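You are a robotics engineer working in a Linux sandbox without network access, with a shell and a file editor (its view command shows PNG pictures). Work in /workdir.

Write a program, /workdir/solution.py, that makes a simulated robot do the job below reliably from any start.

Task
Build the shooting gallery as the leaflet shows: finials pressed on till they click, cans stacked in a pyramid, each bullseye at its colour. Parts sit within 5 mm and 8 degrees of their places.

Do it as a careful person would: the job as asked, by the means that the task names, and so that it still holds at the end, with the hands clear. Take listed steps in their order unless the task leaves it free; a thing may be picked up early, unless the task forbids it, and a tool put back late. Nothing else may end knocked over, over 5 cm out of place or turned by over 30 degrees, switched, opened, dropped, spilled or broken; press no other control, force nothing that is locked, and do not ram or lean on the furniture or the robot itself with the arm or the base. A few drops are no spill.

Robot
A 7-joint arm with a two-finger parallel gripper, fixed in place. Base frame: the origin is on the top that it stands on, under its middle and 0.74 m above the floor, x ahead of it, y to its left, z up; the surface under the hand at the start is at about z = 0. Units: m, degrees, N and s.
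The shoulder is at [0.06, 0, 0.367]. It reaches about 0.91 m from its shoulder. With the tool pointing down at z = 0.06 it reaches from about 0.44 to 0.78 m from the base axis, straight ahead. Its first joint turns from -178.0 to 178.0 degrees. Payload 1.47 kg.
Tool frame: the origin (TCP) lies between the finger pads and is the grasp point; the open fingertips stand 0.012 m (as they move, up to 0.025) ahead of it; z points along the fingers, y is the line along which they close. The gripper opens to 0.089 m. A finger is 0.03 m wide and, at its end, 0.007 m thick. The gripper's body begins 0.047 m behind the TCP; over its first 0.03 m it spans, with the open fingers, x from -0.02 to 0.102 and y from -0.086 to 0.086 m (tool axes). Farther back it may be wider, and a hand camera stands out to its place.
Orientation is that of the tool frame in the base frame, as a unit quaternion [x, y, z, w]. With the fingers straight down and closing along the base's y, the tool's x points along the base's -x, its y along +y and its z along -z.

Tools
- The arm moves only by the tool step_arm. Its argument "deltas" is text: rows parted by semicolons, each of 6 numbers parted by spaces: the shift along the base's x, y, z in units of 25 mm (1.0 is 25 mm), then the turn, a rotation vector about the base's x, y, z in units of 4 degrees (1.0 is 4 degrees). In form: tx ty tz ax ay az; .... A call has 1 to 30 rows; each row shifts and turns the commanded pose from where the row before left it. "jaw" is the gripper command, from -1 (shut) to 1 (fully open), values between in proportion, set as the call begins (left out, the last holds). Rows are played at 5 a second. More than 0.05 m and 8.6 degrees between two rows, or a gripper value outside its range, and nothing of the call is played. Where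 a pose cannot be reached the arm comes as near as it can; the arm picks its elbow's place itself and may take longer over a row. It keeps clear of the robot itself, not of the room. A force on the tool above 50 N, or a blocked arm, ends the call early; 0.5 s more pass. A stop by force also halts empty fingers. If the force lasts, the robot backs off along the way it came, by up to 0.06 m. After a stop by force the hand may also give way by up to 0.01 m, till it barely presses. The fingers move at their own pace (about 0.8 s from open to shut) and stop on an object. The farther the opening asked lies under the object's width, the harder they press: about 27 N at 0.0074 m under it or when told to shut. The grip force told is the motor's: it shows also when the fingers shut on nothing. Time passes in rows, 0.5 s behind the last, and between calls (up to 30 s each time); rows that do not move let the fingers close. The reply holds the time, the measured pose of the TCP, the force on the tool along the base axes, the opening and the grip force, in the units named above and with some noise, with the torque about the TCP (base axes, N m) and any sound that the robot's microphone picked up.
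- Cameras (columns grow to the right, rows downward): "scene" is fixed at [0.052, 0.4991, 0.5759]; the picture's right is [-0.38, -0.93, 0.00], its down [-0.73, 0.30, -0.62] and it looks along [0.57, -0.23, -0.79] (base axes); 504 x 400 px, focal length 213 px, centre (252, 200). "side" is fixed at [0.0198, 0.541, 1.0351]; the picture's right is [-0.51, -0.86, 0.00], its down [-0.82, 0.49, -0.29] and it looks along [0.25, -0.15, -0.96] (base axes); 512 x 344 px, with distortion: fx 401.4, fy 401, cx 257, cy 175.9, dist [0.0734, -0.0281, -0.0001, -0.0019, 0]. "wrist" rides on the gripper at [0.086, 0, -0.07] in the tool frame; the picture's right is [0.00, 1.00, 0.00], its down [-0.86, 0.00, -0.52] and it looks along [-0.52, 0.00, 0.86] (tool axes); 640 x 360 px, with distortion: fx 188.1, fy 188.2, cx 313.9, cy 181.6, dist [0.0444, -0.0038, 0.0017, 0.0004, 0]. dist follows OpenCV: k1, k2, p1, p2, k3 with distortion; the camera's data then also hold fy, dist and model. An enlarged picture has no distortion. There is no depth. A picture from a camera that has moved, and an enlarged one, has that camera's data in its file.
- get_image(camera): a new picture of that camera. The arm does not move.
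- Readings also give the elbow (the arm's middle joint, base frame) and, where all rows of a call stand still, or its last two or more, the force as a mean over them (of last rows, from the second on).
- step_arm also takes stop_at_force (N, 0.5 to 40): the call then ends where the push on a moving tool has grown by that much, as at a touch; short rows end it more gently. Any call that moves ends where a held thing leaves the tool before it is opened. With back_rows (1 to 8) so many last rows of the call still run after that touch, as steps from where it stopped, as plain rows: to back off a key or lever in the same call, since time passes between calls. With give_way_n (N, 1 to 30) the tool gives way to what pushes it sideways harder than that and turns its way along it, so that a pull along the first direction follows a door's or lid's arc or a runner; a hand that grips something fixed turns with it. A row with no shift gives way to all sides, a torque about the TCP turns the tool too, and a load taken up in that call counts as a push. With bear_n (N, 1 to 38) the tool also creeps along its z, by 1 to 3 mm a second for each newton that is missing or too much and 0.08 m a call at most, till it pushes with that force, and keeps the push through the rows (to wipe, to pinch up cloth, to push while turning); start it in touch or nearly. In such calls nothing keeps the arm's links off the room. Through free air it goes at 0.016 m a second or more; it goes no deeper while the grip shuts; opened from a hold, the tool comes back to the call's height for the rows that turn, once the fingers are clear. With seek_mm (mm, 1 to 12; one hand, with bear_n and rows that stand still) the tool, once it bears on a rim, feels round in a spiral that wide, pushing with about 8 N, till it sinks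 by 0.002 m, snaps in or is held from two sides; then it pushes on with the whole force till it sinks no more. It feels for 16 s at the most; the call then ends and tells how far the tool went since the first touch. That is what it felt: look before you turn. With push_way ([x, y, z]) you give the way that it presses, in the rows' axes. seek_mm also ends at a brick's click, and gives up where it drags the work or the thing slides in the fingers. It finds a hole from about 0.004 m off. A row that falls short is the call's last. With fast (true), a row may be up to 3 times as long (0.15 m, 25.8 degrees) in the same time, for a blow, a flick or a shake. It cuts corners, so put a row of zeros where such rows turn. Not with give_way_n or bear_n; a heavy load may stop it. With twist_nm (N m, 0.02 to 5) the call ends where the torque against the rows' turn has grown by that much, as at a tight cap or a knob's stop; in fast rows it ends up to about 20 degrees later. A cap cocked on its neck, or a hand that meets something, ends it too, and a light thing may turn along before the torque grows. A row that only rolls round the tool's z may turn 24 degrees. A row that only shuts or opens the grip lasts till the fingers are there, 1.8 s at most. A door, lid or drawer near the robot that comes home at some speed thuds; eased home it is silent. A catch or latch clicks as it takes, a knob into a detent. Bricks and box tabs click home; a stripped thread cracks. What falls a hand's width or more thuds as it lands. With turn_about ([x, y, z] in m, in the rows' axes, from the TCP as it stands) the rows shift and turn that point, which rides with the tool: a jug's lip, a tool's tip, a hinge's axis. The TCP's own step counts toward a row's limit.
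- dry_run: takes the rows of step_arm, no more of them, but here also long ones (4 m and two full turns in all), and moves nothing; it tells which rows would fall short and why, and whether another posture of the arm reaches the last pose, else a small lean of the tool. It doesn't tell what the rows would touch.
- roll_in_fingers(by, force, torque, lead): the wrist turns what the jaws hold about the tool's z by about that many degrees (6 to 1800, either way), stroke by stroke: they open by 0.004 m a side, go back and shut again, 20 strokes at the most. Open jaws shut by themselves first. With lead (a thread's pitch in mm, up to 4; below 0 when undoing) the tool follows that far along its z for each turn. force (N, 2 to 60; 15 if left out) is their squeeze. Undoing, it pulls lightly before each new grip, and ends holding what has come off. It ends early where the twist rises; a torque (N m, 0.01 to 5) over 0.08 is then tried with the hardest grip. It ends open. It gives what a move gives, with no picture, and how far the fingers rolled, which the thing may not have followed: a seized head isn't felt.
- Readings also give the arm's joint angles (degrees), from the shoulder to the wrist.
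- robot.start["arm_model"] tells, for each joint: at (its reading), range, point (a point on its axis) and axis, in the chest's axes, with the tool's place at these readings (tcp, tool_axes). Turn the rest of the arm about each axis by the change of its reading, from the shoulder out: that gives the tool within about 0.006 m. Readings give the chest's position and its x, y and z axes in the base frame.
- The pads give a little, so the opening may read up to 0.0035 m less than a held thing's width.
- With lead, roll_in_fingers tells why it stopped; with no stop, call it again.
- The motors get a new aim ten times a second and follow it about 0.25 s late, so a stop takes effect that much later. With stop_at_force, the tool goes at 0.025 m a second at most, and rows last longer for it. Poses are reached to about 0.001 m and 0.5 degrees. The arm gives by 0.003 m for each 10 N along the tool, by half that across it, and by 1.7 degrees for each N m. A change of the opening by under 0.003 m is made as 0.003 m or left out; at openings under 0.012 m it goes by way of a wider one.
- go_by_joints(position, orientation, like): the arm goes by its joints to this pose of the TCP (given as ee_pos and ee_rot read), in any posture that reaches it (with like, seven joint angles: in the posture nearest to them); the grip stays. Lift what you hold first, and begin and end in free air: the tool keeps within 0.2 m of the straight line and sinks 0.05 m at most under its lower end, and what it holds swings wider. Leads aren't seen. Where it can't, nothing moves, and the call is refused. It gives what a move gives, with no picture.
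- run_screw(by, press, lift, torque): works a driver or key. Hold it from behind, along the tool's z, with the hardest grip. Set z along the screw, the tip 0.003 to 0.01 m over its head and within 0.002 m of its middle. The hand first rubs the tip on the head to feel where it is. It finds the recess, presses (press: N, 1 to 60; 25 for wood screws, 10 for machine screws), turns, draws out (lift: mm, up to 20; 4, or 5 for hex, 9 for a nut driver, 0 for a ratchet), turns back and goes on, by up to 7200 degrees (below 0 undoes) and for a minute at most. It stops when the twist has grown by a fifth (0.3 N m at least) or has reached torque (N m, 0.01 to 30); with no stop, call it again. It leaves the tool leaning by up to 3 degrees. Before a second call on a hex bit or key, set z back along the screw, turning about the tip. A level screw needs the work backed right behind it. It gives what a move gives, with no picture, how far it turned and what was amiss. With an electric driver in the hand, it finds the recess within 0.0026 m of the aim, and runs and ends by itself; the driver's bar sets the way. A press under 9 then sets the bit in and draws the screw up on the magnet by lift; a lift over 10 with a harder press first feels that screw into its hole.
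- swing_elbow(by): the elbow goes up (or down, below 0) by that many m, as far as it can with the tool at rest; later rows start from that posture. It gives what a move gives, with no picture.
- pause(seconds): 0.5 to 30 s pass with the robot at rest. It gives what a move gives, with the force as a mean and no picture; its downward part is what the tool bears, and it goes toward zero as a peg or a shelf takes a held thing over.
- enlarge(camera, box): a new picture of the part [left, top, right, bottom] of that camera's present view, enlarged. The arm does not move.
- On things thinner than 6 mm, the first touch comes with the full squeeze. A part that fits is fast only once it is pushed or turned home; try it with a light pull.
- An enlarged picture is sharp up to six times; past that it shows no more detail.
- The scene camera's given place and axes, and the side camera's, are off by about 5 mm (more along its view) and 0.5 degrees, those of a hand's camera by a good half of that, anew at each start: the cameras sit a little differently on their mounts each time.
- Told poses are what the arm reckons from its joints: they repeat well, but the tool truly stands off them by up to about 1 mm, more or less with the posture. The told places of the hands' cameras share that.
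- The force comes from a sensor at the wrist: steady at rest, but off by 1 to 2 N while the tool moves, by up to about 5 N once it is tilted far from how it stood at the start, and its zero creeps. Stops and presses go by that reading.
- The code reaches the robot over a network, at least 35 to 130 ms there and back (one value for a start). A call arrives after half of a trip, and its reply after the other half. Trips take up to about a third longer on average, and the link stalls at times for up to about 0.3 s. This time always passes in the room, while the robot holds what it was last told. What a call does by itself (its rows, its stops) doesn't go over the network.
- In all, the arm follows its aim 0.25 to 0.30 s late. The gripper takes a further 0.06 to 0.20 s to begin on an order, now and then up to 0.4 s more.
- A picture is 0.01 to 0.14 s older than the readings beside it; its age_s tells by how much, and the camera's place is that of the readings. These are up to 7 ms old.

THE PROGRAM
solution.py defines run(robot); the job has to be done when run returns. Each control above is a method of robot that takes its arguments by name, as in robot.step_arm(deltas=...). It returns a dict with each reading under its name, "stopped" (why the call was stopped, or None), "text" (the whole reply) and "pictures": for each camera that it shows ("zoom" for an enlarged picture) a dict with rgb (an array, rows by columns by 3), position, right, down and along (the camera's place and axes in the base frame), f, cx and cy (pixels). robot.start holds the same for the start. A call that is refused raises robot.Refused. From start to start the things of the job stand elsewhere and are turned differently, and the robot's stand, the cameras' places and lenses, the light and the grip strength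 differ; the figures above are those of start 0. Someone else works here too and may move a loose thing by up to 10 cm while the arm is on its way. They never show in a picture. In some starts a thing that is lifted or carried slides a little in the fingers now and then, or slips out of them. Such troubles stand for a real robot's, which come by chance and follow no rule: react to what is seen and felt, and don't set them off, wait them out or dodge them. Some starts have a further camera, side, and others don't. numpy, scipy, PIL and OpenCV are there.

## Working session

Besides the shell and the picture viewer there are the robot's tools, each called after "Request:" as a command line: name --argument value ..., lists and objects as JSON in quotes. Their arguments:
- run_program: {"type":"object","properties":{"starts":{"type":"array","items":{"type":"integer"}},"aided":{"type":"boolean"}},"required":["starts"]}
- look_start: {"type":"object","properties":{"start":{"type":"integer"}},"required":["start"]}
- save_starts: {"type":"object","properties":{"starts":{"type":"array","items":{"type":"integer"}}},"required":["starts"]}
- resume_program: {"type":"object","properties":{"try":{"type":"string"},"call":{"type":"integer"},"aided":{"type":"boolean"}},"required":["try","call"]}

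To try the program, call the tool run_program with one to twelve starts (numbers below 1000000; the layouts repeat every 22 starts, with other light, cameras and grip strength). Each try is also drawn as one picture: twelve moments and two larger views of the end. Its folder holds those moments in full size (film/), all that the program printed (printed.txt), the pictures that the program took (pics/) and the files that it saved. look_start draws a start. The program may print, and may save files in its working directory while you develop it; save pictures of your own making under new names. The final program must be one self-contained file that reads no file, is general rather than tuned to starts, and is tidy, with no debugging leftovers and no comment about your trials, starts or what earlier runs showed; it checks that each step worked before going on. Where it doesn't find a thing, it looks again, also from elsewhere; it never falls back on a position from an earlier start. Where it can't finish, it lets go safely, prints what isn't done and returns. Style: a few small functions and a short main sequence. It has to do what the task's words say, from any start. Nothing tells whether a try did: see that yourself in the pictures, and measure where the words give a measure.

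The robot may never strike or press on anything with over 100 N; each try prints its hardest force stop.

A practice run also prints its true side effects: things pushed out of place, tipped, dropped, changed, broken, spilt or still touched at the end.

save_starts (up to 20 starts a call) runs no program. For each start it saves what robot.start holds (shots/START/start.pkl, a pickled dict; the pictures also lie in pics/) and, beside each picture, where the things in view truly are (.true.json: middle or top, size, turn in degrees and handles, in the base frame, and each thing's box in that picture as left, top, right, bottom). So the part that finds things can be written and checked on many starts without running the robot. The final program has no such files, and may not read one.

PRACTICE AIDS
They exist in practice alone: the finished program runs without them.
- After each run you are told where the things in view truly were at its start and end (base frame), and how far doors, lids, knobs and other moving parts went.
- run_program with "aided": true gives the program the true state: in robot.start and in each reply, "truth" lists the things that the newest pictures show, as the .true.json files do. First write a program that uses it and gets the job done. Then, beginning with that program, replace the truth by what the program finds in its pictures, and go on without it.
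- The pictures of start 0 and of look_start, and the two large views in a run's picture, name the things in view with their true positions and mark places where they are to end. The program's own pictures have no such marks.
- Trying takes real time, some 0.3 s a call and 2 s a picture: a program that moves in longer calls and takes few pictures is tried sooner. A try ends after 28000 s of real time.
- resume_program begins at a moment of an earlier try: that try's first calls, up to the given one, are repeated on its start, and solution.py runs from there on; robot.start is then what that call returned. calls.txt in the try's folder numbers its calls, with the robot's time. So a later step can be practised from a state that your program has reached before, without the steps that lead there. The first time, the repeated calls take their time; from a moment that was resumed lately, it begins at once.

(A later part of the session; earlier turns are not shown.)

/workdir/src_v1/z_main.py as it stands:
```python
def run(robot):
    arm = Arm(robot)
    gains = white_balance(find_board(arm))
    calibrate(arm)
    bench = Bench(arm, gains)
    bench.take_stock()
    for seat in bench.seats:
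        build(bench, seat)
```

```bash
cd /workdir && cat src/j_steps.py src/z_main.py
```

```text
# ---------------------------------------------------------------- the steps

SLIDES = [(0.3, 0.3, 2, 0.2, 0.2, 0.2), (1, 0.3, 7, 0.3, 3, 0.3), (5, 0.5, 8, 1, 9, 1)]
FRONT = at(0, -220, 300) @ turn(z=-90) @ turn(y=25) @ at(*-MOUNT[:3, 3])


def sight(bench, part, spread):
    """Looks closely at a part and corrects its pose."""
    kind, views, fits = part.kind, bench.look(part.kind.cloud(part.pose), part), []
    for pose in (part.pose, *part.rivals):
        rest = kind.rest(pose)
        twist = min(rest.yaws.step / 3, 8) if len(rest.yaws) > 1 else 0
        fits.append(fit(views, rest.shapes, pose, [*spread, twist], kind.stance(pose)))
    best = np.argmax([quality + 0.03 * (number == 0) for number, (_, quality) in enumerate(fits)])
    pose, quality = fits.pop(best)
    print('sight', kind.name, difference(part.pose, pose), round(quality, 2), [round(q, 2) for _, q in fits]); _shot(views, kind.rest(pose).shapes, pose)  # dev
    if quality < 0.45 and shown(views, kind.rest(pose).shapes, pose):
        raise Trouble("it is not where it should be")
    part.pose, part.rivals = pose, [other for other, worth in fits if worth > 0.8 * quality]


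def above(hand, part):
    """The hand pose raised until the fingers are clear of the part."""
    return at(z=max(HOVER, part.kind.cloud(part.pose)[:, 2].max() + 12 - hand[2, 3])) @ hand


def approach(bench, seat):
    """Brings the open hand over a part for this seat. Returns a plan that fits what is seen from there."""
    for _ in range(12):
        plan = make_plan(bench, seat)
        part, before = plan.part, plan.part.pose
        print('plan', part.kind.name, part.colour, 'rest', part.kind.rests.index(part.kind.rest(before)), 'cost', round(plan.cost, 1), 'grip', difference(np.eye(4), plan.grip).round(1), 'pick', plan.pick[:3, 3].round(), 'yaw', round(heading(plan.pick[:, 0])), 'tilt', round(tilt(plan.pick)), 'roll', round(np.degrees(plan.pick[2, 1])), round(bench.arm.spare(plan.pick)), 'seat' if plan.seat is seat else plan.seat.pose[:3, 3])  # dev
        bench.travel(above(plan.pick, part), plan.width + SLACK)
        sight(bench, part, [4, 4, 0.5, 0, 0])
        plan.pick = part.pose @ inv(before) @ plan.pick
        if not bench.arm.reaches(plan.pick):
            bench.failed_picks.append(plan.pick)
        elif norm(part.kind.cloud(part.pose) - part.kind.cloud(before), axis=1).max() < 4:
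            return plan
    raise Trouble("the arm cannot reach it")


def pick(bench, plan):
    """Grips the part and lifts it off, or out of its guides. Returns its pose in the hand."""
    arm, offset = bench.arm, plan.part.pose[:3, 3] - plan.seat.pose[:3, 3]
    must(arm.move(at(z=arm.hand[2, 3] - plan.pick[2, 3] - 5) @ plan.pick))
    if not arm.move(plan.pick, 5, stop_at_force=6):
        arm.settle(plan.pick, [0, 0, 0])
    x, y, z = (inv(arm.hand) @ plan.pick)[:3, 3]
    if norm([x, y, z]) > 3:
        raise Trouble("the fingers did not get round it")
    arm.open_to(0)
    print('closed', round(arm.opening, 1), np.array([x, y, z]), arm.reading['wrist_force'], arm.reading['torque'], arm.reading['finger_force'])  # dev
    if not arm.holds(plan.width):
        raise Trouble("the jaws did not close on it")
    guided = plan.seat.depth - offset[2] if norm(offset[:2]) < 10 else 0
    must(arm.move(at(z=18 + max(guided, 0)) @ plan.pick, 5))
    print('lifted', round(arm.opening, 1), arm.reading['wrist_force'], arm.reading['torque'])  # dev
    if not arm.holds(plan.width):
        raise Trouble("it slipped out of the fingers")
    return at(x, 0, z) @ inv(plan.grip)


def aim(bench, part, held, seat):
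    """Measures the part in the hand, where it may have slid, and its seat. Returns both poses."""
    kind, shapes = part.kind, part.kind.rest(seat.pose).shapes
    views = bench.look(np.concatenate([kind.cloud(bench.arm.hand @ held), *(shape.points for shape in seat.shapes)]), part)
    hand = views[0].hand if views else bench.arm.hand
    pivot = at(*apply(hand, [0, 0, 8])) @ turn(z=heading(hand[:, 1]) - 90)
    fits = [fit(views, shapes, hand @ held, spread, pivot) for spread in SLIDES]
    pose, quality = fits[np.argmax([quality - 0.06 * number for number, (_, quality) in enumerate(fits)])]
    print('in hand', difference(hand @ held, pose), [round(float(q), 2) for _, q in fits]); _shot(views, shapes, pose)  # dev
    if quality < 0.4 and shown(views, shapes, pose):
        raise Trouble("it cannot be made out in the hand")
    for view in views:
        view.blockers += [solid.put(pose) for solid in kind.solids]
    shift, quality = fit(views, seat.shapes, np.eye(4), [1.2, 1.2, 0.3, 0, 0, 0])
    seat.shapes and (print('site', shift[:3, 3], round(quality, 2)), _shot(views, seat.shapes, shift, True))  # dev
    return inv(hand) @ pose, (shift if quality > 0.5 else np.eye(4)) @ seat.pose


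def lower(arm, held, goal, seat):
    """Lines the part up over its goal and lets it down till it bears. Returns whether it went all the way."""
    hand, play = goal @ inv(held), max(3.5, seat.depth / 10)
    must(arm.move(at(z=seat.depth + 6) @ hand, 10, stop_at_force=10))
    arm.settle(at(z=seat.depth + 6) @ hand, held[:3, 3])
    print('lined up', difference(at(z=seat.depth + 6) @ goal, arm.hand @ held))  # dev
    stop = arm.move(at(z=-play - seat.push * 0.35) @ hand, 3 if seat.depth < 30 else 5, stop_at_force=seat.push)
    print('lowered', difference(goal, arm.hand @ held), arm.reading['wrist_force'], arm.reading['torque'], round(arm.opening, 1), bool(stop))  # dev
    if seat.kind in (POST, BULLSEYE) and seat.depth and play < arm.hand[2, 3] - hand[2, 3] < seat.depth + 3:
        arm.play([STILL] * 5, bear_n=seat.push, seek_mm=3, push_way=[0, 0, -1])
        print('sought', difference(goal, arm.hand @ held), arm.reading['wrist_force'], arm.reading['torque'], round(arm.opening, 1), arm.reading['text'][:400])  # dev
    return arm.hand[2, 3] - hand[2, 3] < play


def place(bench, plan, held):
    """Carries the part over its seat, lowers it until it is home, and lets go."""
    arm, part, seat = bench.arm, plan.part, plan.seat
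    bench.travel(at(z=seat.depth + 30) @ seat.pose @ inv(held), load=(part, held))
    for x, y in ((0, 0), (0, 0), (1.2, 0), (-1.2, 0), (0, 1.2), (0, -1.2)):
        held, goal = aim(bench, part, held, seat)
        home = lower(arm, held, at(x, y) @ goal, seat)
        if not arm.holds(plan.width):
            raise Trouble("it slipped out of the fingers")
        if home:
            arm.open_to(release_opening(plan.width))
            part.pose, part.rivals = goal, []
            return must(arm.move(above(arm.hand, part), 10))
        must(arm.move(at(z=seat.depth + 30) @ goal @ inv(held), 10))
    raise Trouble("it does not go in")


def press_on(bench, part):
    """Presses on a finial with the shut fingertips, harder and harder, until it clicks."""
    arm, hands = bench.arm, [at(*part.pose[:3, 3]) @ at(z=20) @ turned for turned in part.kind.turns]
    _, best = best_hand(bench, part, hands, 0, 0, np.inf)
    if best is None:
        raise Trouble("it cannot be reached from above")
    bench.travel(at(z=15) @ hands[best], 1)
    arm.heard = ""
    for force in (16, 24, 32, 40):
        if "snap" not in arm.heard:
            arm.move(at(z=-2 - 0.45 * force) @ hands[best], 3, stop_at_force=force)
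            print('pressed', force, difference(hands[best], arm.hand), arm.reading['wrist_force'], round(arm.opening, 1), arm.heard)  # dev
    must(arm.move(at(z=HOVER) @ hands[best], 10))
    if "snap" not in arm.heard:
        raise Trouble("it does not click")


def put_back(bench, plan, held):
    """Sets a part that is still in the jaws down where it came from."""
    if bench.arm.holds(plan.width):
        bench.travel(at(z=HOVER) @ plan.pick, load=(plan.part, held))
        bench.arm.move(plan.pick, 5, stop_at_force=5)


def let_go(arm):
    """Lowers whatever is in the jaws until it bears, opens them and lifts the hand."""
    if arm.reading["finger_force"] > 8:
        if arm.opening > 3 and arm.reading["wrist_force"][2] < 2:
            arm.move(at(z=-max(arm.hand[2, 3] - 6, 0)) @ arm.hand, 5, stop_at_force=3)
        arm.open_to(release_opening(arm.opening) + 4)
    arm.move(at(z=np.clip(200 - arm.hand[2, 3], 0, 50)) @ arm.hand, 10, stop_at_force=15)


def sits_right(bench, part, seat, tolerance):
    """Looks at a part from the front and tells whether it is in its seat."""
    sight(bench, part, [0.6, 0.6, 3, 1, 1] if seat.depth else [4, 4, 0.4, 0, 0])
    error = difference(seat.pose, part.pose)
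    print('RESULT', part.kind.name, part.colour, error)  # dev
    return norm(error[:3]) < tolerance and norm(error[3:]) < 1.5 * tolerance


def build(bench, seat):
    """Fills a seat and checks the result. A part that sits amiss is taken up again."""
    for _ in range(6):
        plan = approach(bench, seat)
        bench.failed_picks.append(plan.pick)
        part, held = plan.part, pick(bench, plan)
        try:
            place(bench, plan, held)
        except Trouble:
            put_back(bench, plan, held)
            raise
        bench.failed_picks.pop()
        if plan.seat is not seat:
            part.pose = at(z=ground(part.pose[:3, 3]) - part.kind.stance(part.pose)[2, 3]) @ part.pose
            continue
        if part.kind is FINIAL:
            press_on(bench, part)
        bench.travel(bench.arm.within_reach(FRONT, 25), WIDEST)
        if sits_right(bench, part, seat, 3.5) or part.kind is FINIAL:
            seat.part = part
            return
    raise Trouble("it does not come to sit right")


def audit(bench):
    """Frees the seats of cans and bullseyes that are no longer in place."""
    seats = [seat for seat in bench.seats if seat.part and seat.kind in (CAN, BULLSEYE)]
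    if seats:
        bench.travel(bench.arm.within_reach(FRONT, 25), WIDEST)
    for seat in seats:
        part, seat.part = seat.part, None
        with suppress(Trouble):
            seat.part = part if sits_right(bench, part, seat, 4.8) else None


# ---------------------------------------------------------------- the job

def work(bench):
    """One round: finds the loose parts and fills the free seats in order, until something goes wrong."""
    try:
        bench.take_stock()
        while bench.next_seat():
            build(bench, bench.next_seat())
    except Trouble as trouble:
        seat = bench.next_seat()
        print(f"Trouble with the {seat.colour} {seat.kind.name}: {trouble}")
        let_go(bench.arm)
    with suppress(Trouble):
        audit(bench)


def run(robot):
    arm = Arm(robot)
    try:
        board_view = find_board(arm)
        calibrate(arm)
    except Trouble as trouble:
        print(f"Nothing was built: {trouble}")
        return
    bench, rounds = Bench(arm, board_view), Counter()
    while bench.next_seat() and rounds[bench.next_seat()] < 4:
        rounds[bench.next_seat()] += 1
        work(bench)
    missing = [f"{seat.colour} {seat.kind.name}" for seat in bench.seats if not seat.part]
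    print("Not done: " + ", ".join(missing) if missing else "The shooting gallery is built.")
```

```bash
cd /workdir && cat src/b_vision.py src/e_setup.py src/g_search.py
```

```text
# ---------------------------------------------------------------- pictures

TONES = np.array([[1 / 3, 1, 0.5], [1 / 3, -1, 0.5], [1 / 3, 0, -1]], np.float32)


def tones(rgb):
    """Brightness, redness and yellowness."""
    return np.asarray(rgb, np.float32) @ TONES


def hues(values):
    """Redness and yellowness as shares of the brightness."""
    return values[..., 1:] / (values[..., :1] + 10)


def told_camera(picture):
    pose = at(*1000 * np.asarray(picture["position"]))
    axes = np.column_stack([picture["right"], picture["down"], picture["along"]])
    pose[:3, :3] = Rotation.from_matrix(axes).as_matrix()
    return pose


class View:
    """A picture, the pose of its camera, and the solids that may block the sight."""

    def __init__(self, picture, camera, hand=None, blockers=()):
        self.picture, self.camera, self.hand, self.blockers = picture, camera, hand, list(blockers)
        self.size = np.array(picture["rgb"].shape[1::-1])

    @cached_property
    def tones(self):
        return tones(cv2.GaussianBlur(self.picture["rgb"].astype(np.float32), (0, 0), 1.0))

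    def project(self, points, camera=None):
        lens = self.picture
        x, y, depth = coordinates(self.camera if camera is None else camera, points)
        x, y = np.clip(np.array([x, y]) / np.maximum(depth, 1), -3, 3)
        if "dist" in lens:
            k1, k2, p1, p2, _ = lens["dist"]
            r = x * x + y * y
            gain = 1 + k1 * r + k2 * r * r
            x, y = x * gain + 2 * p1 * x * y + p2 * (r + 2 * x * x), y * gain + 2 * p2 * x * y + p1 * (r + 2 * y * y)
        return np.stack([lens["cx"] + lens["f"] * x - 0.5, lens["cy"] + lens.get("fy", lens["f"]) * y - 0.5], -1)

    def scale(self, points):
        """Pixels per mm at these points."""
        return self.picture["f"] / np.maximum((points - self.camera[:3, 3]) @ self.camera[:3, 2], 1)

    def sees(self, points):
        columns, rows = np.moveaxis(self.project(points), -1, 0)
        seen = (columns > 3) & (columns < self.size[0] - 4) & (rows > 3) & (rows < self.size[1] - 4)
        inside = points[seen]
        seen[seen] = ~np.any([solid.hides(self.camera[:3, 3], inside) for solid in self.blockers], axis=0)
        return seen

    def mask(self, solid):
        """The pixels that a solid covers."""
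        hull = cv2.convexHull(np.rint(self.project(solid.skin(60))).astype(np.int32))
        return cv2.fillConvexPoly(np.zeros(self.size[::-1], np.uint8), hull, 1) > 0

    def sample(self, pixels):
        where = [pixels[..., 1], pixels[..., 0]]
        return np.stack([map_coordinates(self.tones[..., i], where, order=1, mode="nearest") for i in range(3)], -1)


def level_grid(xs, ys, z, step):
    x, y = np.meshgrid(np.arange(*xs, step), np.arange(*ys, step))
    return np.stack([x, y, np.full(x.shape, z)], -1).astype(float)


# ---------------------------------------------------------------- fitting outlines to pictures

@dataclass
class Shape:
    """The hull of some points, and the kind of edge it shows: bright, dark, colour or any.

    only(points, eye) tells which points of the outline can be seen from the eye.
    """
    points: np.ndarray
    edge: str
    only: object = None


@dataclass
class Marks:
    """Points of an outline, their outward directions in a view, and the edge strength along those."""
    view: View
    points: np.ndarray
    pixels: np.ndarray
    normals: np.ndarray
    strength: np.ndarray
    scale: float


def outline(view, shape, pose):
    """Visible points on the shape's outline, and the outward direction at each in the picture."""
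    pixels = view.project(apply(pose, shape.points))
    hull = cv2.convexHull(pixels.astype(np.float32), returnPoints=False)[:, 0]
    hull = np.r_[hull, hull[0]]
    sides = np.diff(pixels[hull], axis=0)
    way = np.r_[0, np.cumsum(norm(sides, axis=1))]
    stations = np.arange(2, way[-1], np.clip(way[-1] / 120, 5, 12))
    side = np.searchsorted(way, stations) - 1
    first, last = shape.points[hull[side]], shape.points[hull[side + 1]]
    share = (stations - way[side]) / np.diff(way)[side]
    near, far = view.scale(apply(pose, first)), view.scale(apply(pose, last))
    points = first + (last - first) * (share * far / (share * far + (1 - share) * near))[:, None]
    normals = sides[side][:, ::-1] * [1, -1] / np.diff(way)[side][:, None]
    keep = view.sees(apply(pose, points))
    if shape.only is not None:
        keep &= shape.only(points, apply(inv(pose), view.camera[:3, 3]))
    return points[keep], normals[keep]


def shown(views, shapes, pose):
    """Whether enough of the outlines is in sight to judge by."""
    return sum(len(outline(view, shape, pose)[0]) for view, shape in product(views, shapes)) >= 12


def edge_strength(view, pixels, normals, reach, edge):
    steps = np.arange(-reach - 1, reach + 2)[None, :, None]
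    across = pixels[:, None] + steps * normals[:, None]
    along = 2 * normals[:, None, ::-1] * [1, -1]
    values = sum(view.sample(across + k * along) for k in (-1, 0, 1)) / 3
    change = values[:, :-2] - values[:, 2:]
    around = cv2.blur(values, (9, 1))[:, 1:-1]
    light = change[..., 0] / (around[..., 0] + 10)
    colour = norm(change[..., 1:] - hues(around) * change[..., :1], axis=-1) / (around[..., 0] + 10)
    return {"bright": light.clip(0), "dark": (-light).clip(0), "colour": colour,
            "any": np.hypot(light, colour)}[edge]


def gather(views, shapes, pose, reach):
    marks = []
    for view, shape in product(views, shapes):
        points, normals = outline(view, shape, pose)
        if len(points):
            placed = apply(pose, points)
            pixels, scale = view.project(placed), float(np.median(view.scale(placed)))
            strength = edge_strength(view, pixels, normals, int(np.clip(reach * scale, 3, 200)), shape.edge)
            marks.append(Marks(view, points, pixels, normals, strength, scale))
    return marks


def sensitivity(mark, pose, frame):
    """How far each mark moves outward, in pixels, for each of the six motions of the frame."""
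    local = inv(frame) @ pose
    shifted = [mark.view.project(apply(frame @ motion(step) @ local, mark.points)) for step in np.eye(6) * 0.05]
    return ((np.array(shifted) - mark.pixels) * mark.normals).sum(-1).T / 0.05


def nearest_edges(mark):
    """The strongest edge at each mark, in pixels outward, and whether it is distinct."""
    rows, reach = np.arange(len(mark.points)), mark.strength.shape[1] // 2
    best = mark.strength[:, 1:-1].argmax(1) + 1
    before, peak, after = (mark.strength[rows, best + k] for k in (-1, 0, 1))
    fine = np.clip((after - before) / (2 * np.maximum(2 * peak - before - after, 1e-6)), -1, 1)
    return best - reach + fine, (peak > 0.035) & (peak >= before) & (peak >= after)


def search_step(marks, slopes, offset, spread, blur, random):
    """The best of many random motions, judged on edges that are blurred by so many mm."""
    count = sum(len(m.points) for m in marks)
    weight = sum((s / m.scale).T @ (s / m.scale) for m, s in zip(marks, slopes)) / count
    root = np.linalg.cholesky(inv(weight / (1.6 * blur) ** 2 + np.diag(spread ** -2)))
    tries = np.r_[np.zeros((1, 6)), random.uniform(-2, 2, (1500, 6)) @ root.T]
    score = -0.008 * (((offset + tries) / spread) ** 2).sum(1)
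    for mark, slope in zip(marks, slopes):
        width, reach = max(blur * mark.scale, 1.5), mark.strength.shape[1] // 2
        bump = -0.5 * (np.arange(-int(1.5 * width), int(1.5 * width) + 1)[None] / width) ** 2
        merit = grey_dilation(mark.strength / (mark.strength + 0.08), structure=bump, mode="constant")
        index = np.clip(np.rint(tries @ slope.T).astype(int) + reach, 0, 2 * reach)
        score += merit[np.arange(len(slope)), index].sum(1) / count
    return tries[score.argmax()]


def polish_step(marks, slopes, offset, spread):
    """A robust least-squares motion, and the share of marks that lie on an edge.

    Blur makes outlines swell or shrink a little, so that is solved for as well.
    """
    found = [nearest_edges(mark) for mark in marks]
    units = [np.hypot(0.12 * mark.scale, 0.5) for mark in marks]
    slope = np.concatenate([np.c_[s, np.ones(len(s))] / unit for s, unit in zip(slopes, units)])
    gap = np.concatenate([shift / unit for (shift, _), unit in zip(found, units)])
    distinct = np.concatenate([flag for _, flag in found])
    step, offset, spread = np.zeros(7), np.r_[offset, 0], np.r_[spread, 0.4]
    for _ in range(6):
        weight = 0.2 * distinct / (1 + ((gap - slope @ step) / 2) ** 2) ** 2
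        step = np.linalg.solve((slope.T * weight) @ slope + np.diag(spread ** -2),
                               (slope.T * weight) @ gap - offset / spread ** 2)
    return step[:6], np.mean(distinct & (np.abs(gap - slope @ step) < 2.5))


def fit(views, shapes, pose, spread, frame=None):
    """Moves the shapes from a guessed pose onto the edges in the views.

    spread tells how far off the guess may be, along and about the axes of the frame.
    Returns the pose and the share of the visible outline that was found.
    """
    spread, offset = np.maximum(np.array(spread, float), 1e-3), np.zeros(6)
    frame = pose if frame is None else frame
    local, random, quality = inv(frame) @ pose, np.random.default_rng(0), 0.0
    widest = max(spread[:3].max() / 1.6, 1.0)
    for blur in [*np.geomspace(widest, 0.3, 5), 0, 0, 0]:
        marks = gather(views, shapes, frame @ local, max(6 * blur, 0.8))
        if sum(len(m.points) for m in marks) < 12:
            return pose, 0.0
        slopes = [sensitivity(mark, frame @ local, frame) for mark in marks]
        if blur:
            step = search_step(marks, slopes, offset, spread, blur, random)
        else:
            step, quality = polish_step(marks, slopes, offset, spread)
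        frame, offset = frame @ motion(step), offset + step
    return frame @ local, quality


# ---------------------------------------------------------------- finding the board and calibrating the camera

def correlate(layer, points, weights, step):
    """For each cell of a level grid, the weighted sum of the layer at these offsets."""
    cells = np.rint(points[:, :2] / step).astype(int)
    reach = np.abs(cells).max()
    kernel = np.zeros((2 * reach + 1, 2 * reach + 1), np.float32)
    np.add.at(kernel, (cells[:, 1] + reach, cells[:, 0] + reach), weights)
    return cv2.filter2D(layer.astype(np.float32), -1, kernel, borderType=cv2.BORDER_CONSTANT)


def board_guesses(view, reach, yaws):
    """Poses at which the view shows a wooden board on a blue mat, the likeliest first."""
    step = reach / 150
    grid = level_grid(span(reach), span(reach), 18, step)
    yellowness, seen = hues(view.sample(view.project(grid)))[..., 1], view.sees(grid)
    woodiness = seen * np.tanh(5 * (yellowness - np.percentile(yellowness[seen], [1, 97]).mean()))
    points = level_grid(span(380), (-155, 175), 0, step).reshape(-1, 3)
    mat, board, block = (box(xs, ys, span(1)).distance(points) < 0 for xs, ys in (
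        (span(350), (-122, 175)), (span(148), span(83)), (span(54), span(18))))
    areas = [(0.3, ~mat), (0.7, board & ~block), (-0.8, mat & ~board), (-0.2, block)]
    weights = sum(weight * area / area.sum() for weight, area in areas)
    guesses = []
    for yaw in yaws:
        score = correlate(woodiness, apply(turn(z=yaw), points), weights, step)
        x, y, _ = grid.reshape(-1, 3)[score.argmax()]
        guesses.append((score.max(), at(x, y, 11) @ turn(z=yaw)))
    return [pose for _, pose in sorted(guesses, key=lambda guess: -guess[0])]


def viewpoint(arm, x, y, height, yaws, lean=0):
    """A hand pose from which the camera, at this height, looks down on the place.

    The first of the headings is preferred, unless the arm would then have to keep far off.
    """
    solids, options = ROOM + [solid.put(inv(arm.kit)) for solid in STAND], []
    for yaw in yaws:
        wanted = at(x, y, height) @ turn(z=yaw) @ at(height * np.tan(np.radians(13 + lean / 2))) @ turn(y=lean)
        hand = arm.within_reach(wanted @ at(*-MOUNT[:3, 3]), 25)
        points, radii = hand_cloud(round(WIDEST))
        awkward = abs(arm.swing(hand)) > 150 or clearance(apply(hand, points), solids, radii) < 20
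        options.append((1000 * awkward + 80 * (yaw != yaws[0]) + norm(apply(hand, MOUNT[:3, 3]) - wanted[:3, 3]), hand))
    return min(options, key=lambda option: option[0])[1]


def find_board(arm):
    """Sets the arm's kit frame from a fixed camera's picture, and checks it from above."""
    for name in ("scene", "side", "wrist"):
        if name not in arm.robot.start["pictures"]:
            continue
        picture = arm.robot.get_image(camera=name)["pictures"][name]
        arm.kit = board_guesses(View(picture, told_camera(picture)), 900, range(-180, 180, 3))[0]
        arm.move(viewpoint(arm, 0, 0, 365, [arm.outward(np.eye(4))]), 40, jaw=1)
        arm.raise_elbow()
        view = arm.look()
        guess = board_guesses(view, 450, np.r_[-6:7:2, 174:187:2])[0] @ at(z=-11)
        pose, quality = fit([view], BOARD_SHAPES, guess, [5, 5, 8, 0, 0, 2])
        print('board', name, difference(np.eye(4), guess), difference(np.eye(4), pose), quality)  # dev
        if quality > 0.6:
            arm.kit = arm.kit @ pose
            return View(view.picture, inv(pose) @ view.camera)
    raise Trouble("the base board was not found")


def sightings(view, shapes, pose):
    """Points of the shapes, the pixels at which their edges are seen, and the edges' normals."""
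    pose, quality = fit([view], shapes, pose, [4, 4, 4, 0.4, 0.4, 0.6])
    print('sighting', difference(np.eye(4), pose), quality)  # dev
    found = []
    for mark in gather([view], shapes, pose, 0.8):
        shift, distinct = nearest_edges(mark)
        found.append([a[distinct] for a in (mark.points, mark.pixels + shift[:, None] * mark.normals, mark.normals)])
    return [view, *map(np.concatenate, zip(*found))]


def pad_shapes(opening):
    """The tip edges and the far edges of the pads' inner faces, for wide open jaws."""
    def straight(points, _):
        return (np.abs(points[:, 0]) < 10) & (points[:, 2] < 14) | (points[:, 0] < -15) & (points[:, 2] > 17)
    return [Shape(corners(span(15.7), [side * (opening / 2 + 0.7)], [13.2, 36]), "dark", straight) for side in (-1, 1)]


def calibrate(arm):
    """Works out where the camera sits on the hand, and where the board lies, from three sides."""
    board, pads, shapes = [], [], pad_shapes(arm.opening)
    for swing in (-100, 0, 100):
        arm.move(viewpoint(arm, 0, -25, 245, [arm.outward(np.eye(4)) - swing]), 40)
        arm.raise_elbow()
        arm.open_to(WIDEST)
        board.append(sightings(arm.look(corners(span(100), (-78, 20), [18])), BOARD_SHAPES, np.eye(4)))
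        picture = arm.look(apply(arm.hand, np.concatenate([shape.points for shape in shapes]))).picture
        pads.append(sightings(View(picture, arm.mount), shapes, np.eye(4)))

    def corrections(values):
        return arm.mount @ motion(values[:6]), motion([*values[6:9], 0, 0, values[9]])

    def misses(values):
        mount, kit = corrections(values)
        cameras = [inv(kit) @ view.hand @ mount for view, *_ in board] + [mount] * len(pads)
        gaps = [((view.project(points, camera) - pixels) * normals).sum(1) / view.scale(points) / 0.2
                for (view, points, pixels, normals), camera in zip(board + pads, cameras)]
        return np.concatenate([*gaps, values[:3] / 3, values[3:6] / 0.3])

    start = least_squares(misses, np.zeros(10), loss="soft_l1").x
    result = least_squares(misses, start, loss="cauchy")
    arm.mount, kit = corrections(result.x)
    arm.kit = arm.kit @ kit
    print('calibrated', result.x, 'rms', np.median(np.abs(result.fun)) * 0.2, 'kit', difference(np.eye(4), arm.kit))  # dev


# ---------------------------------------------------------------- searching for parts

PALETTE = {"wood": (160, 0.07, 0.33), "brown": (80, 0.22, 0.48), "mat": (95, -0.17, -0.05), "black": (35, -0.05, 0),
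           "white": (170, -0.05, 0.06), "orange": (80, 0.6, 0.9), "red": (85, 0.8, 0.5), "yellow": (110, 0.14, 0.8),
           "green": (65, -0.65, 0.22), "teal": (95, -0.5, -0.16), "blue": (80, -0.28, -0.6)}
CELL, STOREY = 3, 6


def white_balance(view):
    """Gains that give the board its own colour."""
    points = level_grid(span(100), (25, 70), BOARD_TOP, 5).reshape(-1, 3)
    columns, rows = np.rint(view.project(points[view.sees(points)])).astype(int).T
    return np.array([180, 170, 125]) / np.median(view.picture["rgb"][rows, columns], axis=0)


def colour_shares(view, gains):
    """For each colour of the palette, how much each pixel is like it.

    Wood and white count for less where the background has that colour anyway.
    """
    values = tones(cv2.GaussianBlur(view.picture["rgb"], (0, 0), 0.8) * gains)
    pixels = np.concatenate([0.2 * np.log(values[..., :1] + 10), hues(values)], -1)
    palette = np.array([(0.2 * np.log(light + 10), *hue) for light, *hue in PALETTE.values()], np.float32)
    gaps = (palette ** 2).sum(1)[:, None, None] - 2 * np.tensordot(palette, pixels, (1, 2))
    shares = np.exp((gaps.min(0) - gaps) / 0.012)
    shares = dict(zip(PALETTE, shares / shares.sum(0)))
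    shares["wood"] = (shares["wood"] + shares["brown"]) * np.where(view.mask(MAT) & ~view.mask(SURROUND), 1, 0.35)
    shares["white"] = shares["white"] * np.where(view.mask(LABEL), 0.35, 1)
    shares["orange"] = shares["orange"] + shares["white"]
    return shares


def dot_colours(view, gains):
    """The colours of the dots on the board, from left to right."""
    columns, rows = np.rint(view.project(corners(DOTS, [-68], [BOARD_TOP]))).astype(int).T
    shares = colour_shares(view, gains)
    return max(permutations(("yellow", "red", "blue", "green")),
               key=lambda order: sum(shares[colour][row, column] ** 0.2 for colour, row, column in zip(order, rows, columns)))


class Survey:
    """Several views of the table, and the colours on which they agree at each place and height."""

    def __init__(self, views, gains):
        self.views, self.grid = views, level_grid(span(480), (-270, 360), 0, CELL)
        self.grid[..., 2] = ground(self.grid)
        self.doubts = [np.dstack([(-100 * np.log(0.1 + 0.9 * share)).round().astype(np.uint8)
                                  for share in colour_shares(view, gains).values()]) for view in views]
        self.own, self.blocked, self.layers = [view.blockers for view in views], -1, {}

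    def block(self, solids):
        """Takes into account that these solids hide what is behind them."""
        if len(solids) != self.blocked:
            for view, own in zip(self.views, self.own):
                view.blockers = [*own, *solids]
            self.blocked, self.layers = len(solids), {}

    def likeness(self, points):
        """For each colour: near 1 where all views show it, and about 0.1 where none does."""
        logs, weights = np.full((len(points), len(PALETTE)), 5, np.float32), np.full(len(points), 0.02, np.float32)
        for view, doubt in zip(self.views, self.doubts):
            seen = np.flatnonzero(view.sees(points))
            x, y, z = (view.camera[:3, 3] - points[seen]).T
            weight = ((z / np.sqrt(x * x + y * y + z * z)) ** 3 * min(1, view.picture["f"] / 400)).astype(np.float32)
            columns, rows = np.rint(view.project(points[seen])).astype(int).T
            logs[seen] += weight[:, None] * doubt[rows, columns]
            weights[seen] += weight
        return dict(zip(PALETTE, np.exp(-logs.T / weights / 100).astype(np.float16)))

    def layer(self, colour, z):
        if z not in self.layers:
            self.layers[z] = self.likeness(self.grid.reshape(-1, 3) + [0, 0, z])
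        return self.layers[z][colour].reshape(self.grid.shape[:2]).astype(np.float32)

    def filling(self, solid, colour):
        """For each cell, how well a colour fills the solid and ends round it, if it is put there."""
        skin = solid.skin(20)
        xs, ys = (np.arange(-reach, reach + 1) * CELL for reach in np.abs(skin[:, :2]).max(0) // CELL + 4)
        zs = range(int(skin[:, 2].min() + 1 + STOREY) // STOREY * STOREY - 1, int(skin[:, 2].max()) + 1, STOREY)
        gap = solid.distance(corners(xs, ys, zs)).reshape(len(xs), len(ys), -1).T
        inside, around = gap < -0.5, (gap > 3) & (gap < 10)
        kernels = inside / inside.sum() - around / around.sum()
        return sum(cv2.filter2D(self.layer(colour, z), -1, kernel) for z, kernel in zip(zs, kernels))

    def guesses(self, kind, colour, allowed, count):
        """For the likeliest places, yields a score and the poses that such a part could have there."""
        scores = {rest: np.array([self.filling(kind.solids[0].put(turn(z=yaw) @ rest.pose), colour) for yaw in rest.yaws])
                  for rest in kind.rests}
        best = np.max([score.max(0) for score in scores.values()], axis=0)
        peaks = np.argwhere((best == maximum_filter(best, 7)) & (best > 0.12))
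        for peak in sorted(map(tuple, peaks), key=lambda peak: -best[peak])[:80]:
            near, poses = tuple(slice(max(index - 3, 0), index + 4) for index in peak), []
            for rest, score in scores.items():
                cells = score[(slice(None), *near)].reshape(len(score), -1)
                top = cells.max(1)
                distinct = top == maximum_filter(top, 1 + 2 * (25 // rest.yaws.step), mode="wrap")
                poses += [at(*self.grid[near].reshape(-1, 3)[cells[i].argmax()]) @ turn(z=rest.yaws[i]) @ rest.pose
                          for i in np.flatnonzero(distinct & (top > 0.7 * best[peak]))]
            print('   peak', round(float(best[peak]), 2), self.grid[peak], len(poses)) if VERBOSE else 0  # dev
            poses = list(filter(allowed, poses))
            if poses and count:
                count -= 1
                yield best[peak], poses

    def refine(self, kind, colour, pose, views, propped):
        """How well the edges and the colour bear a pose out, and the pose fitted to the views."""
        rest, cloud = kind.rest(pose), kind.cloud(pose)[::7]
        views = [view for view in views if view.picture["f"] > 220 and view.sees(cloud).mean() > 0.15]
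        twist = rest.yaws.step / 2 if len(rest.yaws) > 1 else 0
        spread = [7, 7, 8, 14, 8, twist + 2] if propped else [7, 7, 0.7, 0, 0, twist]
        for share in (1, 0.5):
            pose, quality = fit(views, rest.shapes, pose, share * np.array(spread), pose @ inv(rest.pose))
            if quality < 0.25:
                break
        cloud = kind.cloud(pose)
        if (cloud[:, 2] - ground(cloud)).min() < -4:
            quality /= 2
        core = Solid(pose @ kind.solids[0].pose, kind.solids[0].half - 1.5, kind.solids[0].round)
        agreement = float(self.likeness(core.skin(4))[colour].mean())
        print('          q %.2f a %.2f' % (quality, agreement), difference(np.eye(4), pose).round()) if VERBOSE > 1 else 0  # dev
        return quality * min(1.0, 1.6 * agreement) - 0.08 * propped, pose

    def rank(self, kind, colour, poses, views, propped=False):
        return sorted((self.refine(kind, colour, pose, views, propped) for pose in poses), key=lambda result: -result[0])


VERBOSE = False  # dev
```

```bash
cd /workdir && cat t14.py t13.py t7.py dev_tail.py; python3 t14.py runs/015_start13 300 400 25
```

```text
from dv import *
r=Run(sys.argv[1]); lo,hi=int(sys.argv[2]),int(sys.argv[3]); last=None
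for n in range(lo,min(hi,len(r.log))+1):
    name,k,o=r.log[n-1]
    if 'joint angles' in o and o['joint angles'] is not None:
        q=np.array(o['joint angles']); h=r.hand(n)
        if last is None or abs(q-last).max()>float(sys.argv[4] if len(sys.argv)>4 else 15):
            print(n,name[:5],q.round(),'elbow',apply(inv(r.arm.kit),1000*np.array(o['elbow'])).round(),'hand',h[:3,3].round(),round(heading(h[:,0])),round(tilt(h))); last=q
from t7 import *
for s,fin in [(8,[(226,189,94),(-276,189,94)]),(4,[(-346,239,-76)]),(5,[(305,238,-9)]),(9,[(-263,236,-157)]),(13,[(-350,213,-171)])]:
    b=fake(s,fin); print('start',s); prebuild(b,6); sim(b,b.seats[6:6+len(fin)])
from dv import *
import dv
from geo import startinfo
dv.white_balance=lambda v:None; dv.dot_colours=lambda v,g:("yellow","red","blue","green")
import builtins
LOG=[]
dv.print=lambda *a:LOG.append(a)
print=builtins.print
class FA(Arm):
    hand=None; opening=88
def fake(s,fin=None,seed=0,rest=1):
    d,R,o=startinfo(s); arm=FA(type('R',(),{'start':d})); arm.kit=at(o[0]*1000,o[1]*1000,11); arm.kit[:3,:3]=R; arm.hand=arm.within_reach(FRONT,25)
    b=Bench(arm,None); T=[t for f in glob.glob(f'shots/{s}/pics/*scene*.true.json') for t in json.load(open(f))['things']]
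    for t in T:
        n=t['name'].split(); kind={'post':POST,'slat':SLAT,'beam':BEAM,'bullseye':BULLSEYE,'can':CAN}[n[-1]]
        P=inv(arm.kit)@at(t['centre'][0]*1000,t['centre'][1]*1000,11)@turn(z=t['yaw']); b.parts.append(Part(kind,'wood' if kind is POST else 'red' if kind is BEAM else 'orange' if kind is CAN else n[0],P)); b.holders+=[o.put(P) for o in kind.holder]
    r=np.random.default_rng(s+100*seed)
    b.parts+=[Part(FINIAL,'white',at(*p[:2],float(ground(np.array([*p[:2],0.]))))@turn(z=p[2] if len(p)>2 else r.uniform(0,360))@FINIAL.rests[rest].pose) for p in fin or [(-345,240),(227,189)]]
    return b
def go(b,end,opening,load=None):
    b.arm.opening=min(opening,b.arm.opening) if not load else opening
    try: b.route(end,load); out='' if LOG[-1][1:3][0]==0 and LOG[-1][3]>0.9 else ' route(%s,%s,%s,%s)'%LOG[-1][1:5]
    except Trouble: out=' NOROUTE(%s)'%LOG[-1][4]
    b.arm.hand=end; b.arm.opening=opening; return out
def show(b,pl,seat,t,rt):
    part=pl.part; so=b.solids(part)[4:]; w=pl.width; h=pl.seat.pose@pl.grip
    g=lambda h,o:round(clearance(apply(h,hand_cloud(round(o))[0]),so,hand_cloud(round(o))[1]),1)
    if QUIET and not rt and pl.cost<7: return
    print(seat.kind.name,seat.colour,'r',part.kind.rests.index(part.kind.rest(part.pose)),'c%.1f'%pl.cost,'| pick',pl.pick[:3,3].round(),'yaw',round(heading(pl.pick[:,0])),'tilt',round(tilt(pl.pick)),'st',round(b.arm.spare(pl.pick)),'gap',g(pl.pick,w+SLACK),'| place',('seat' if pl.seat is seat else pl.seat.pose[:3,3].round()),'yaw',round(heading(h[:,0])),'tilt',round(tilt(h)),'gap',g(h,release_opening(w)),'%.1fs'%(time.time()-t),rt)
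QUIET=False
def sim(b,seats=None):
    for seat in seats or b.seats:
      for _ in range(5):
        t=time.time()
        try: pl=make_plan(b,seat)
        except Trouble as e: print(seat.kind.name,seat.colour,'TROUBLE',e,[p.pose[:3,3].round() for p in b.loose(seat.kind,seat.colour)],'%.1fs'%(time.time()-t)); break
        rt=go(b,above(pl.pick,pl.part),pl.width+SLACK); b.arm.hand=at(z=18)@pl.pick
        rt+=go(b,at(z=pl.seat.depth+30)@pl.seat.pose@pl.grip,pl.width,(pl.part,inv(pl.grip)))
        show(b,pl,seat,t,rt); pl.part.pose=pl.seat.pose; b.arm.hand=above(pl.seat.pose@pl.grip,pl.part); b.arm.opening=release_opening(pl.width)
        if pl.seat is seat:
            seat.part=pl.part; rt=go(b,b.arm.within_reach(FRONT,25),88); rt and print('  front',rt); break
        pl.part.pose=at(z=ground(pl.part.pose[:3,3])-pl.part.kind.stance(pl.part.pose)[2,3])@pl.part.pose
def prebuild(b,n):
    for seat in b.seats[:n]:
        seat.part=b.loose(seat.kind,seat.colour)[0]; seat.part.pose=seat.pose
if __name__=='__main__':
  QUIET='-q' in sys.argv
  for s in map(int,[a for a in sys.argv[1:] if a!='-q']):
    b=fake(s); print('start',s,b.arm.shoulder); sim(b)


# ---------------------------------------------------------------- dev wrapper
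import pickle as _pk, builtins as _b, traceback as _tb, time as _time
np.set_printoptions(precision=2, suppress=True, linewidth=170)
_run = run
_log = []
_file = None
def print(*a, **k):
    if _file:
        _b.print(f'[{len(_log)}]', *a, file=_file, flush=True)
        if str(a[0]).startswith(('Trouble', 'Not done', 'The shoot')): _b.print(f'[{len(_log)}]', *a)
    else: _b.print(f'[{len(_log)}]', *a)
_shots = {}
def _shot(views, shapes, pose, again=False):
    for i, v in enumerate(views):
        name = 'o%04d.jpg' % (len(_log) - len(views) + 1 + i)
        im = _shots[name] if again else v.picture['rgb'].copy()
        for m in gather([v], shapes, pose, 0.8):
            s, ok = nearest_edges(m)
            for u, a, o in zip(m.pixels, s, ok): cv2.circle(im, tuple(np.rint(u).astype(int).tolist()), 1, (0, 255, 0) if o and abs(a) < 2.5 * np.hypot(.12 * m.scale, .5) else (255, 0, 255), -1)
        _shots[name] = im; cv2.imwrite(name, im[..., ::-1])
def _strip(r):
    r = dict(r)
    if r.get('pictures'): r['pictures'] = {c: {k: v for k, v in p.items() if k != 'rgb'} for c, p in r['pictures'].items()}
    return r
class _Rec:
    def __init__(s, robot): s.r, s.start, s.Refused = robot, robot.start, robot.Refused
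    def __getattr__(s, name):
        def call(**k):
            try: r = getattr(s.r, name)(**k)
            except s.Refused as e:
                _log.append((name, k, {'refused': str(e)})); print('REFUSED', name, e); raise
            _log.append((name, k, _strip(r)))
            odd = {a: b for a, b in r.items() if a not in ('text', 'pictures', 'truth', 'elbow', 'chest position', 'chest axes', 'ee_rot', 'ee_pos', 't', 'wrist_force', 'mean force', 'torque', 'opening', 'finger_force', 'joint angles', 'every row is in reach', "joints allow a turn about the tool's z of") and b is not None}
            odd = {a: str(b)[:70] for a, b in odd.items() if not (a.startswith('stopped in') or 'it has an f' in a or a == 'taken' or 'as much as was asked' in str(b))}
            if odd: print('  !', name, odd)
            return r
        return call
def run(robot):
    global _file
    _file = open('log.txt', 'w'); t = _time.time()
    try: _run(_Rec(robot))
    except Exception: print(_tb.format_exc()); _b.print(_tb.format_exc()[-600:])
    finally:
        _pk.dump((robot.start, _log), open('calls.pkl', 'wb'))
        _b.print('calls', len(_log), 'pictures', sum(bool(r.get('pictures')) for _, _, r in _log), 'real s', round(_time.time() - t))
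300 step_ [-109.   51.   47.   90.  168.  -71. -122.] elbow [329. -38. 511.] hand [126.  59. 162.] 60 30
333 step_ [ -78.   25.   69.  124.  125.  -45. -100.] elbow [ 207. -159.  613.] hand [-84. -67. 186.] 126 19
335 go_by [ -49.   14.   32.  120.  148.  -36. -120.] elbow [ 188. -218.  629.] hand [-84. -66. 185.] 126 19
337 go_by [ -27.   13.    6.  119.  160.  -34. -132.] elbow [ 178. -239.  629.] hand [-84. -66. 185.] 126 18
338 step_ [  58.   38.  -73.  140.  143.   50. -127.] elbow [ 141. -423.  579.] hand [-267. -175.  187.] -177 60
340 go_by [  26.   16.  -41.  136.  145.   35. -149.] elbow [ 164. -309.  627.] hand [-267. -175.  187.] -178 60
342 go_by [ -12.   12.   -3.  135.  148.   30. -159.] elbow [ 175. -261.  631.] hand [-267. -175.  187.] -178 60
343 step_ [  -9.   38.   -8.  130.  156.   50. -169.] elbow [  68. -247.  556.] hand [-267. -175.   39.] -177 60
348 step_ [  27.   36.  -43.   95.  176.  -28. -133.] elbow [  87. -349.  570.] hand [-269. -112.  211.] 131 38
350 go_by [   9.   30.  -13.   98.  140.  -32. -101.] elbow [  94. -307.  584.] hand [-269. -113.  211.] 131 37
352 step_ [ -14.   68.    8.   26.  152.  -81. -101.] elbow [   1. -225.  418.] hand [-270.  -65.  211.] 93 21
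361 step_ [ -44.   37.    9.   80.  154.  -54. -113.] elbow [ 122. -144.  559.] hand [-89. 119. 211.] 90 20
365 step_ [-23.  21.   8. 107. 151. -51. -88.] elbow [ 142. -236.  612.] hand [-90. -61. 211.] 90 20
369 step_ [-32.   0.   3. 133. 152. -40. -99.] elbow [ 239. -262.  649.] hand [ 47. -32. 211.] 90 20
373 step_ [ -51.   14.   -5.  113.  164.  -38. -134.] elbow [ 212. -191.  628.] hand [ 90. 120. 211.] 90 20
377 step_ [-103.    3.   17.  125.  176.  -32. -173.] elbow [ 285. -219.  646.] hand [270. 119. 212.] 90 20
382 step_ [-160.   99.  116.  136.  102.  -95. -176.] elbow [ 545. -144.  334.] hand [278.  59. 211.] 152 20
389 step_ [ -99.   65.   91.  107.   95.  -77. -108.] elbow [276. -18. 480.] hand [-44. 110. 211.] 118 20
392 go_by [ -86.   33.   56.  103.  130.  -48. -126.] elbow [ 229. -109.  587.] hand [-44. 111. 211.] 119 20
394 go_by [ -65.   25.   26.  100.  153.  -41. -144.] elbow [ 195. -148.  603.] hand [-43. 111. 211.] 119 20
396 step_ [ -40.   67.   24.   28.  142.  -74. -128.] elbow [  50. -120.  428.] hand [-190.  132.  211.] 102 20
```

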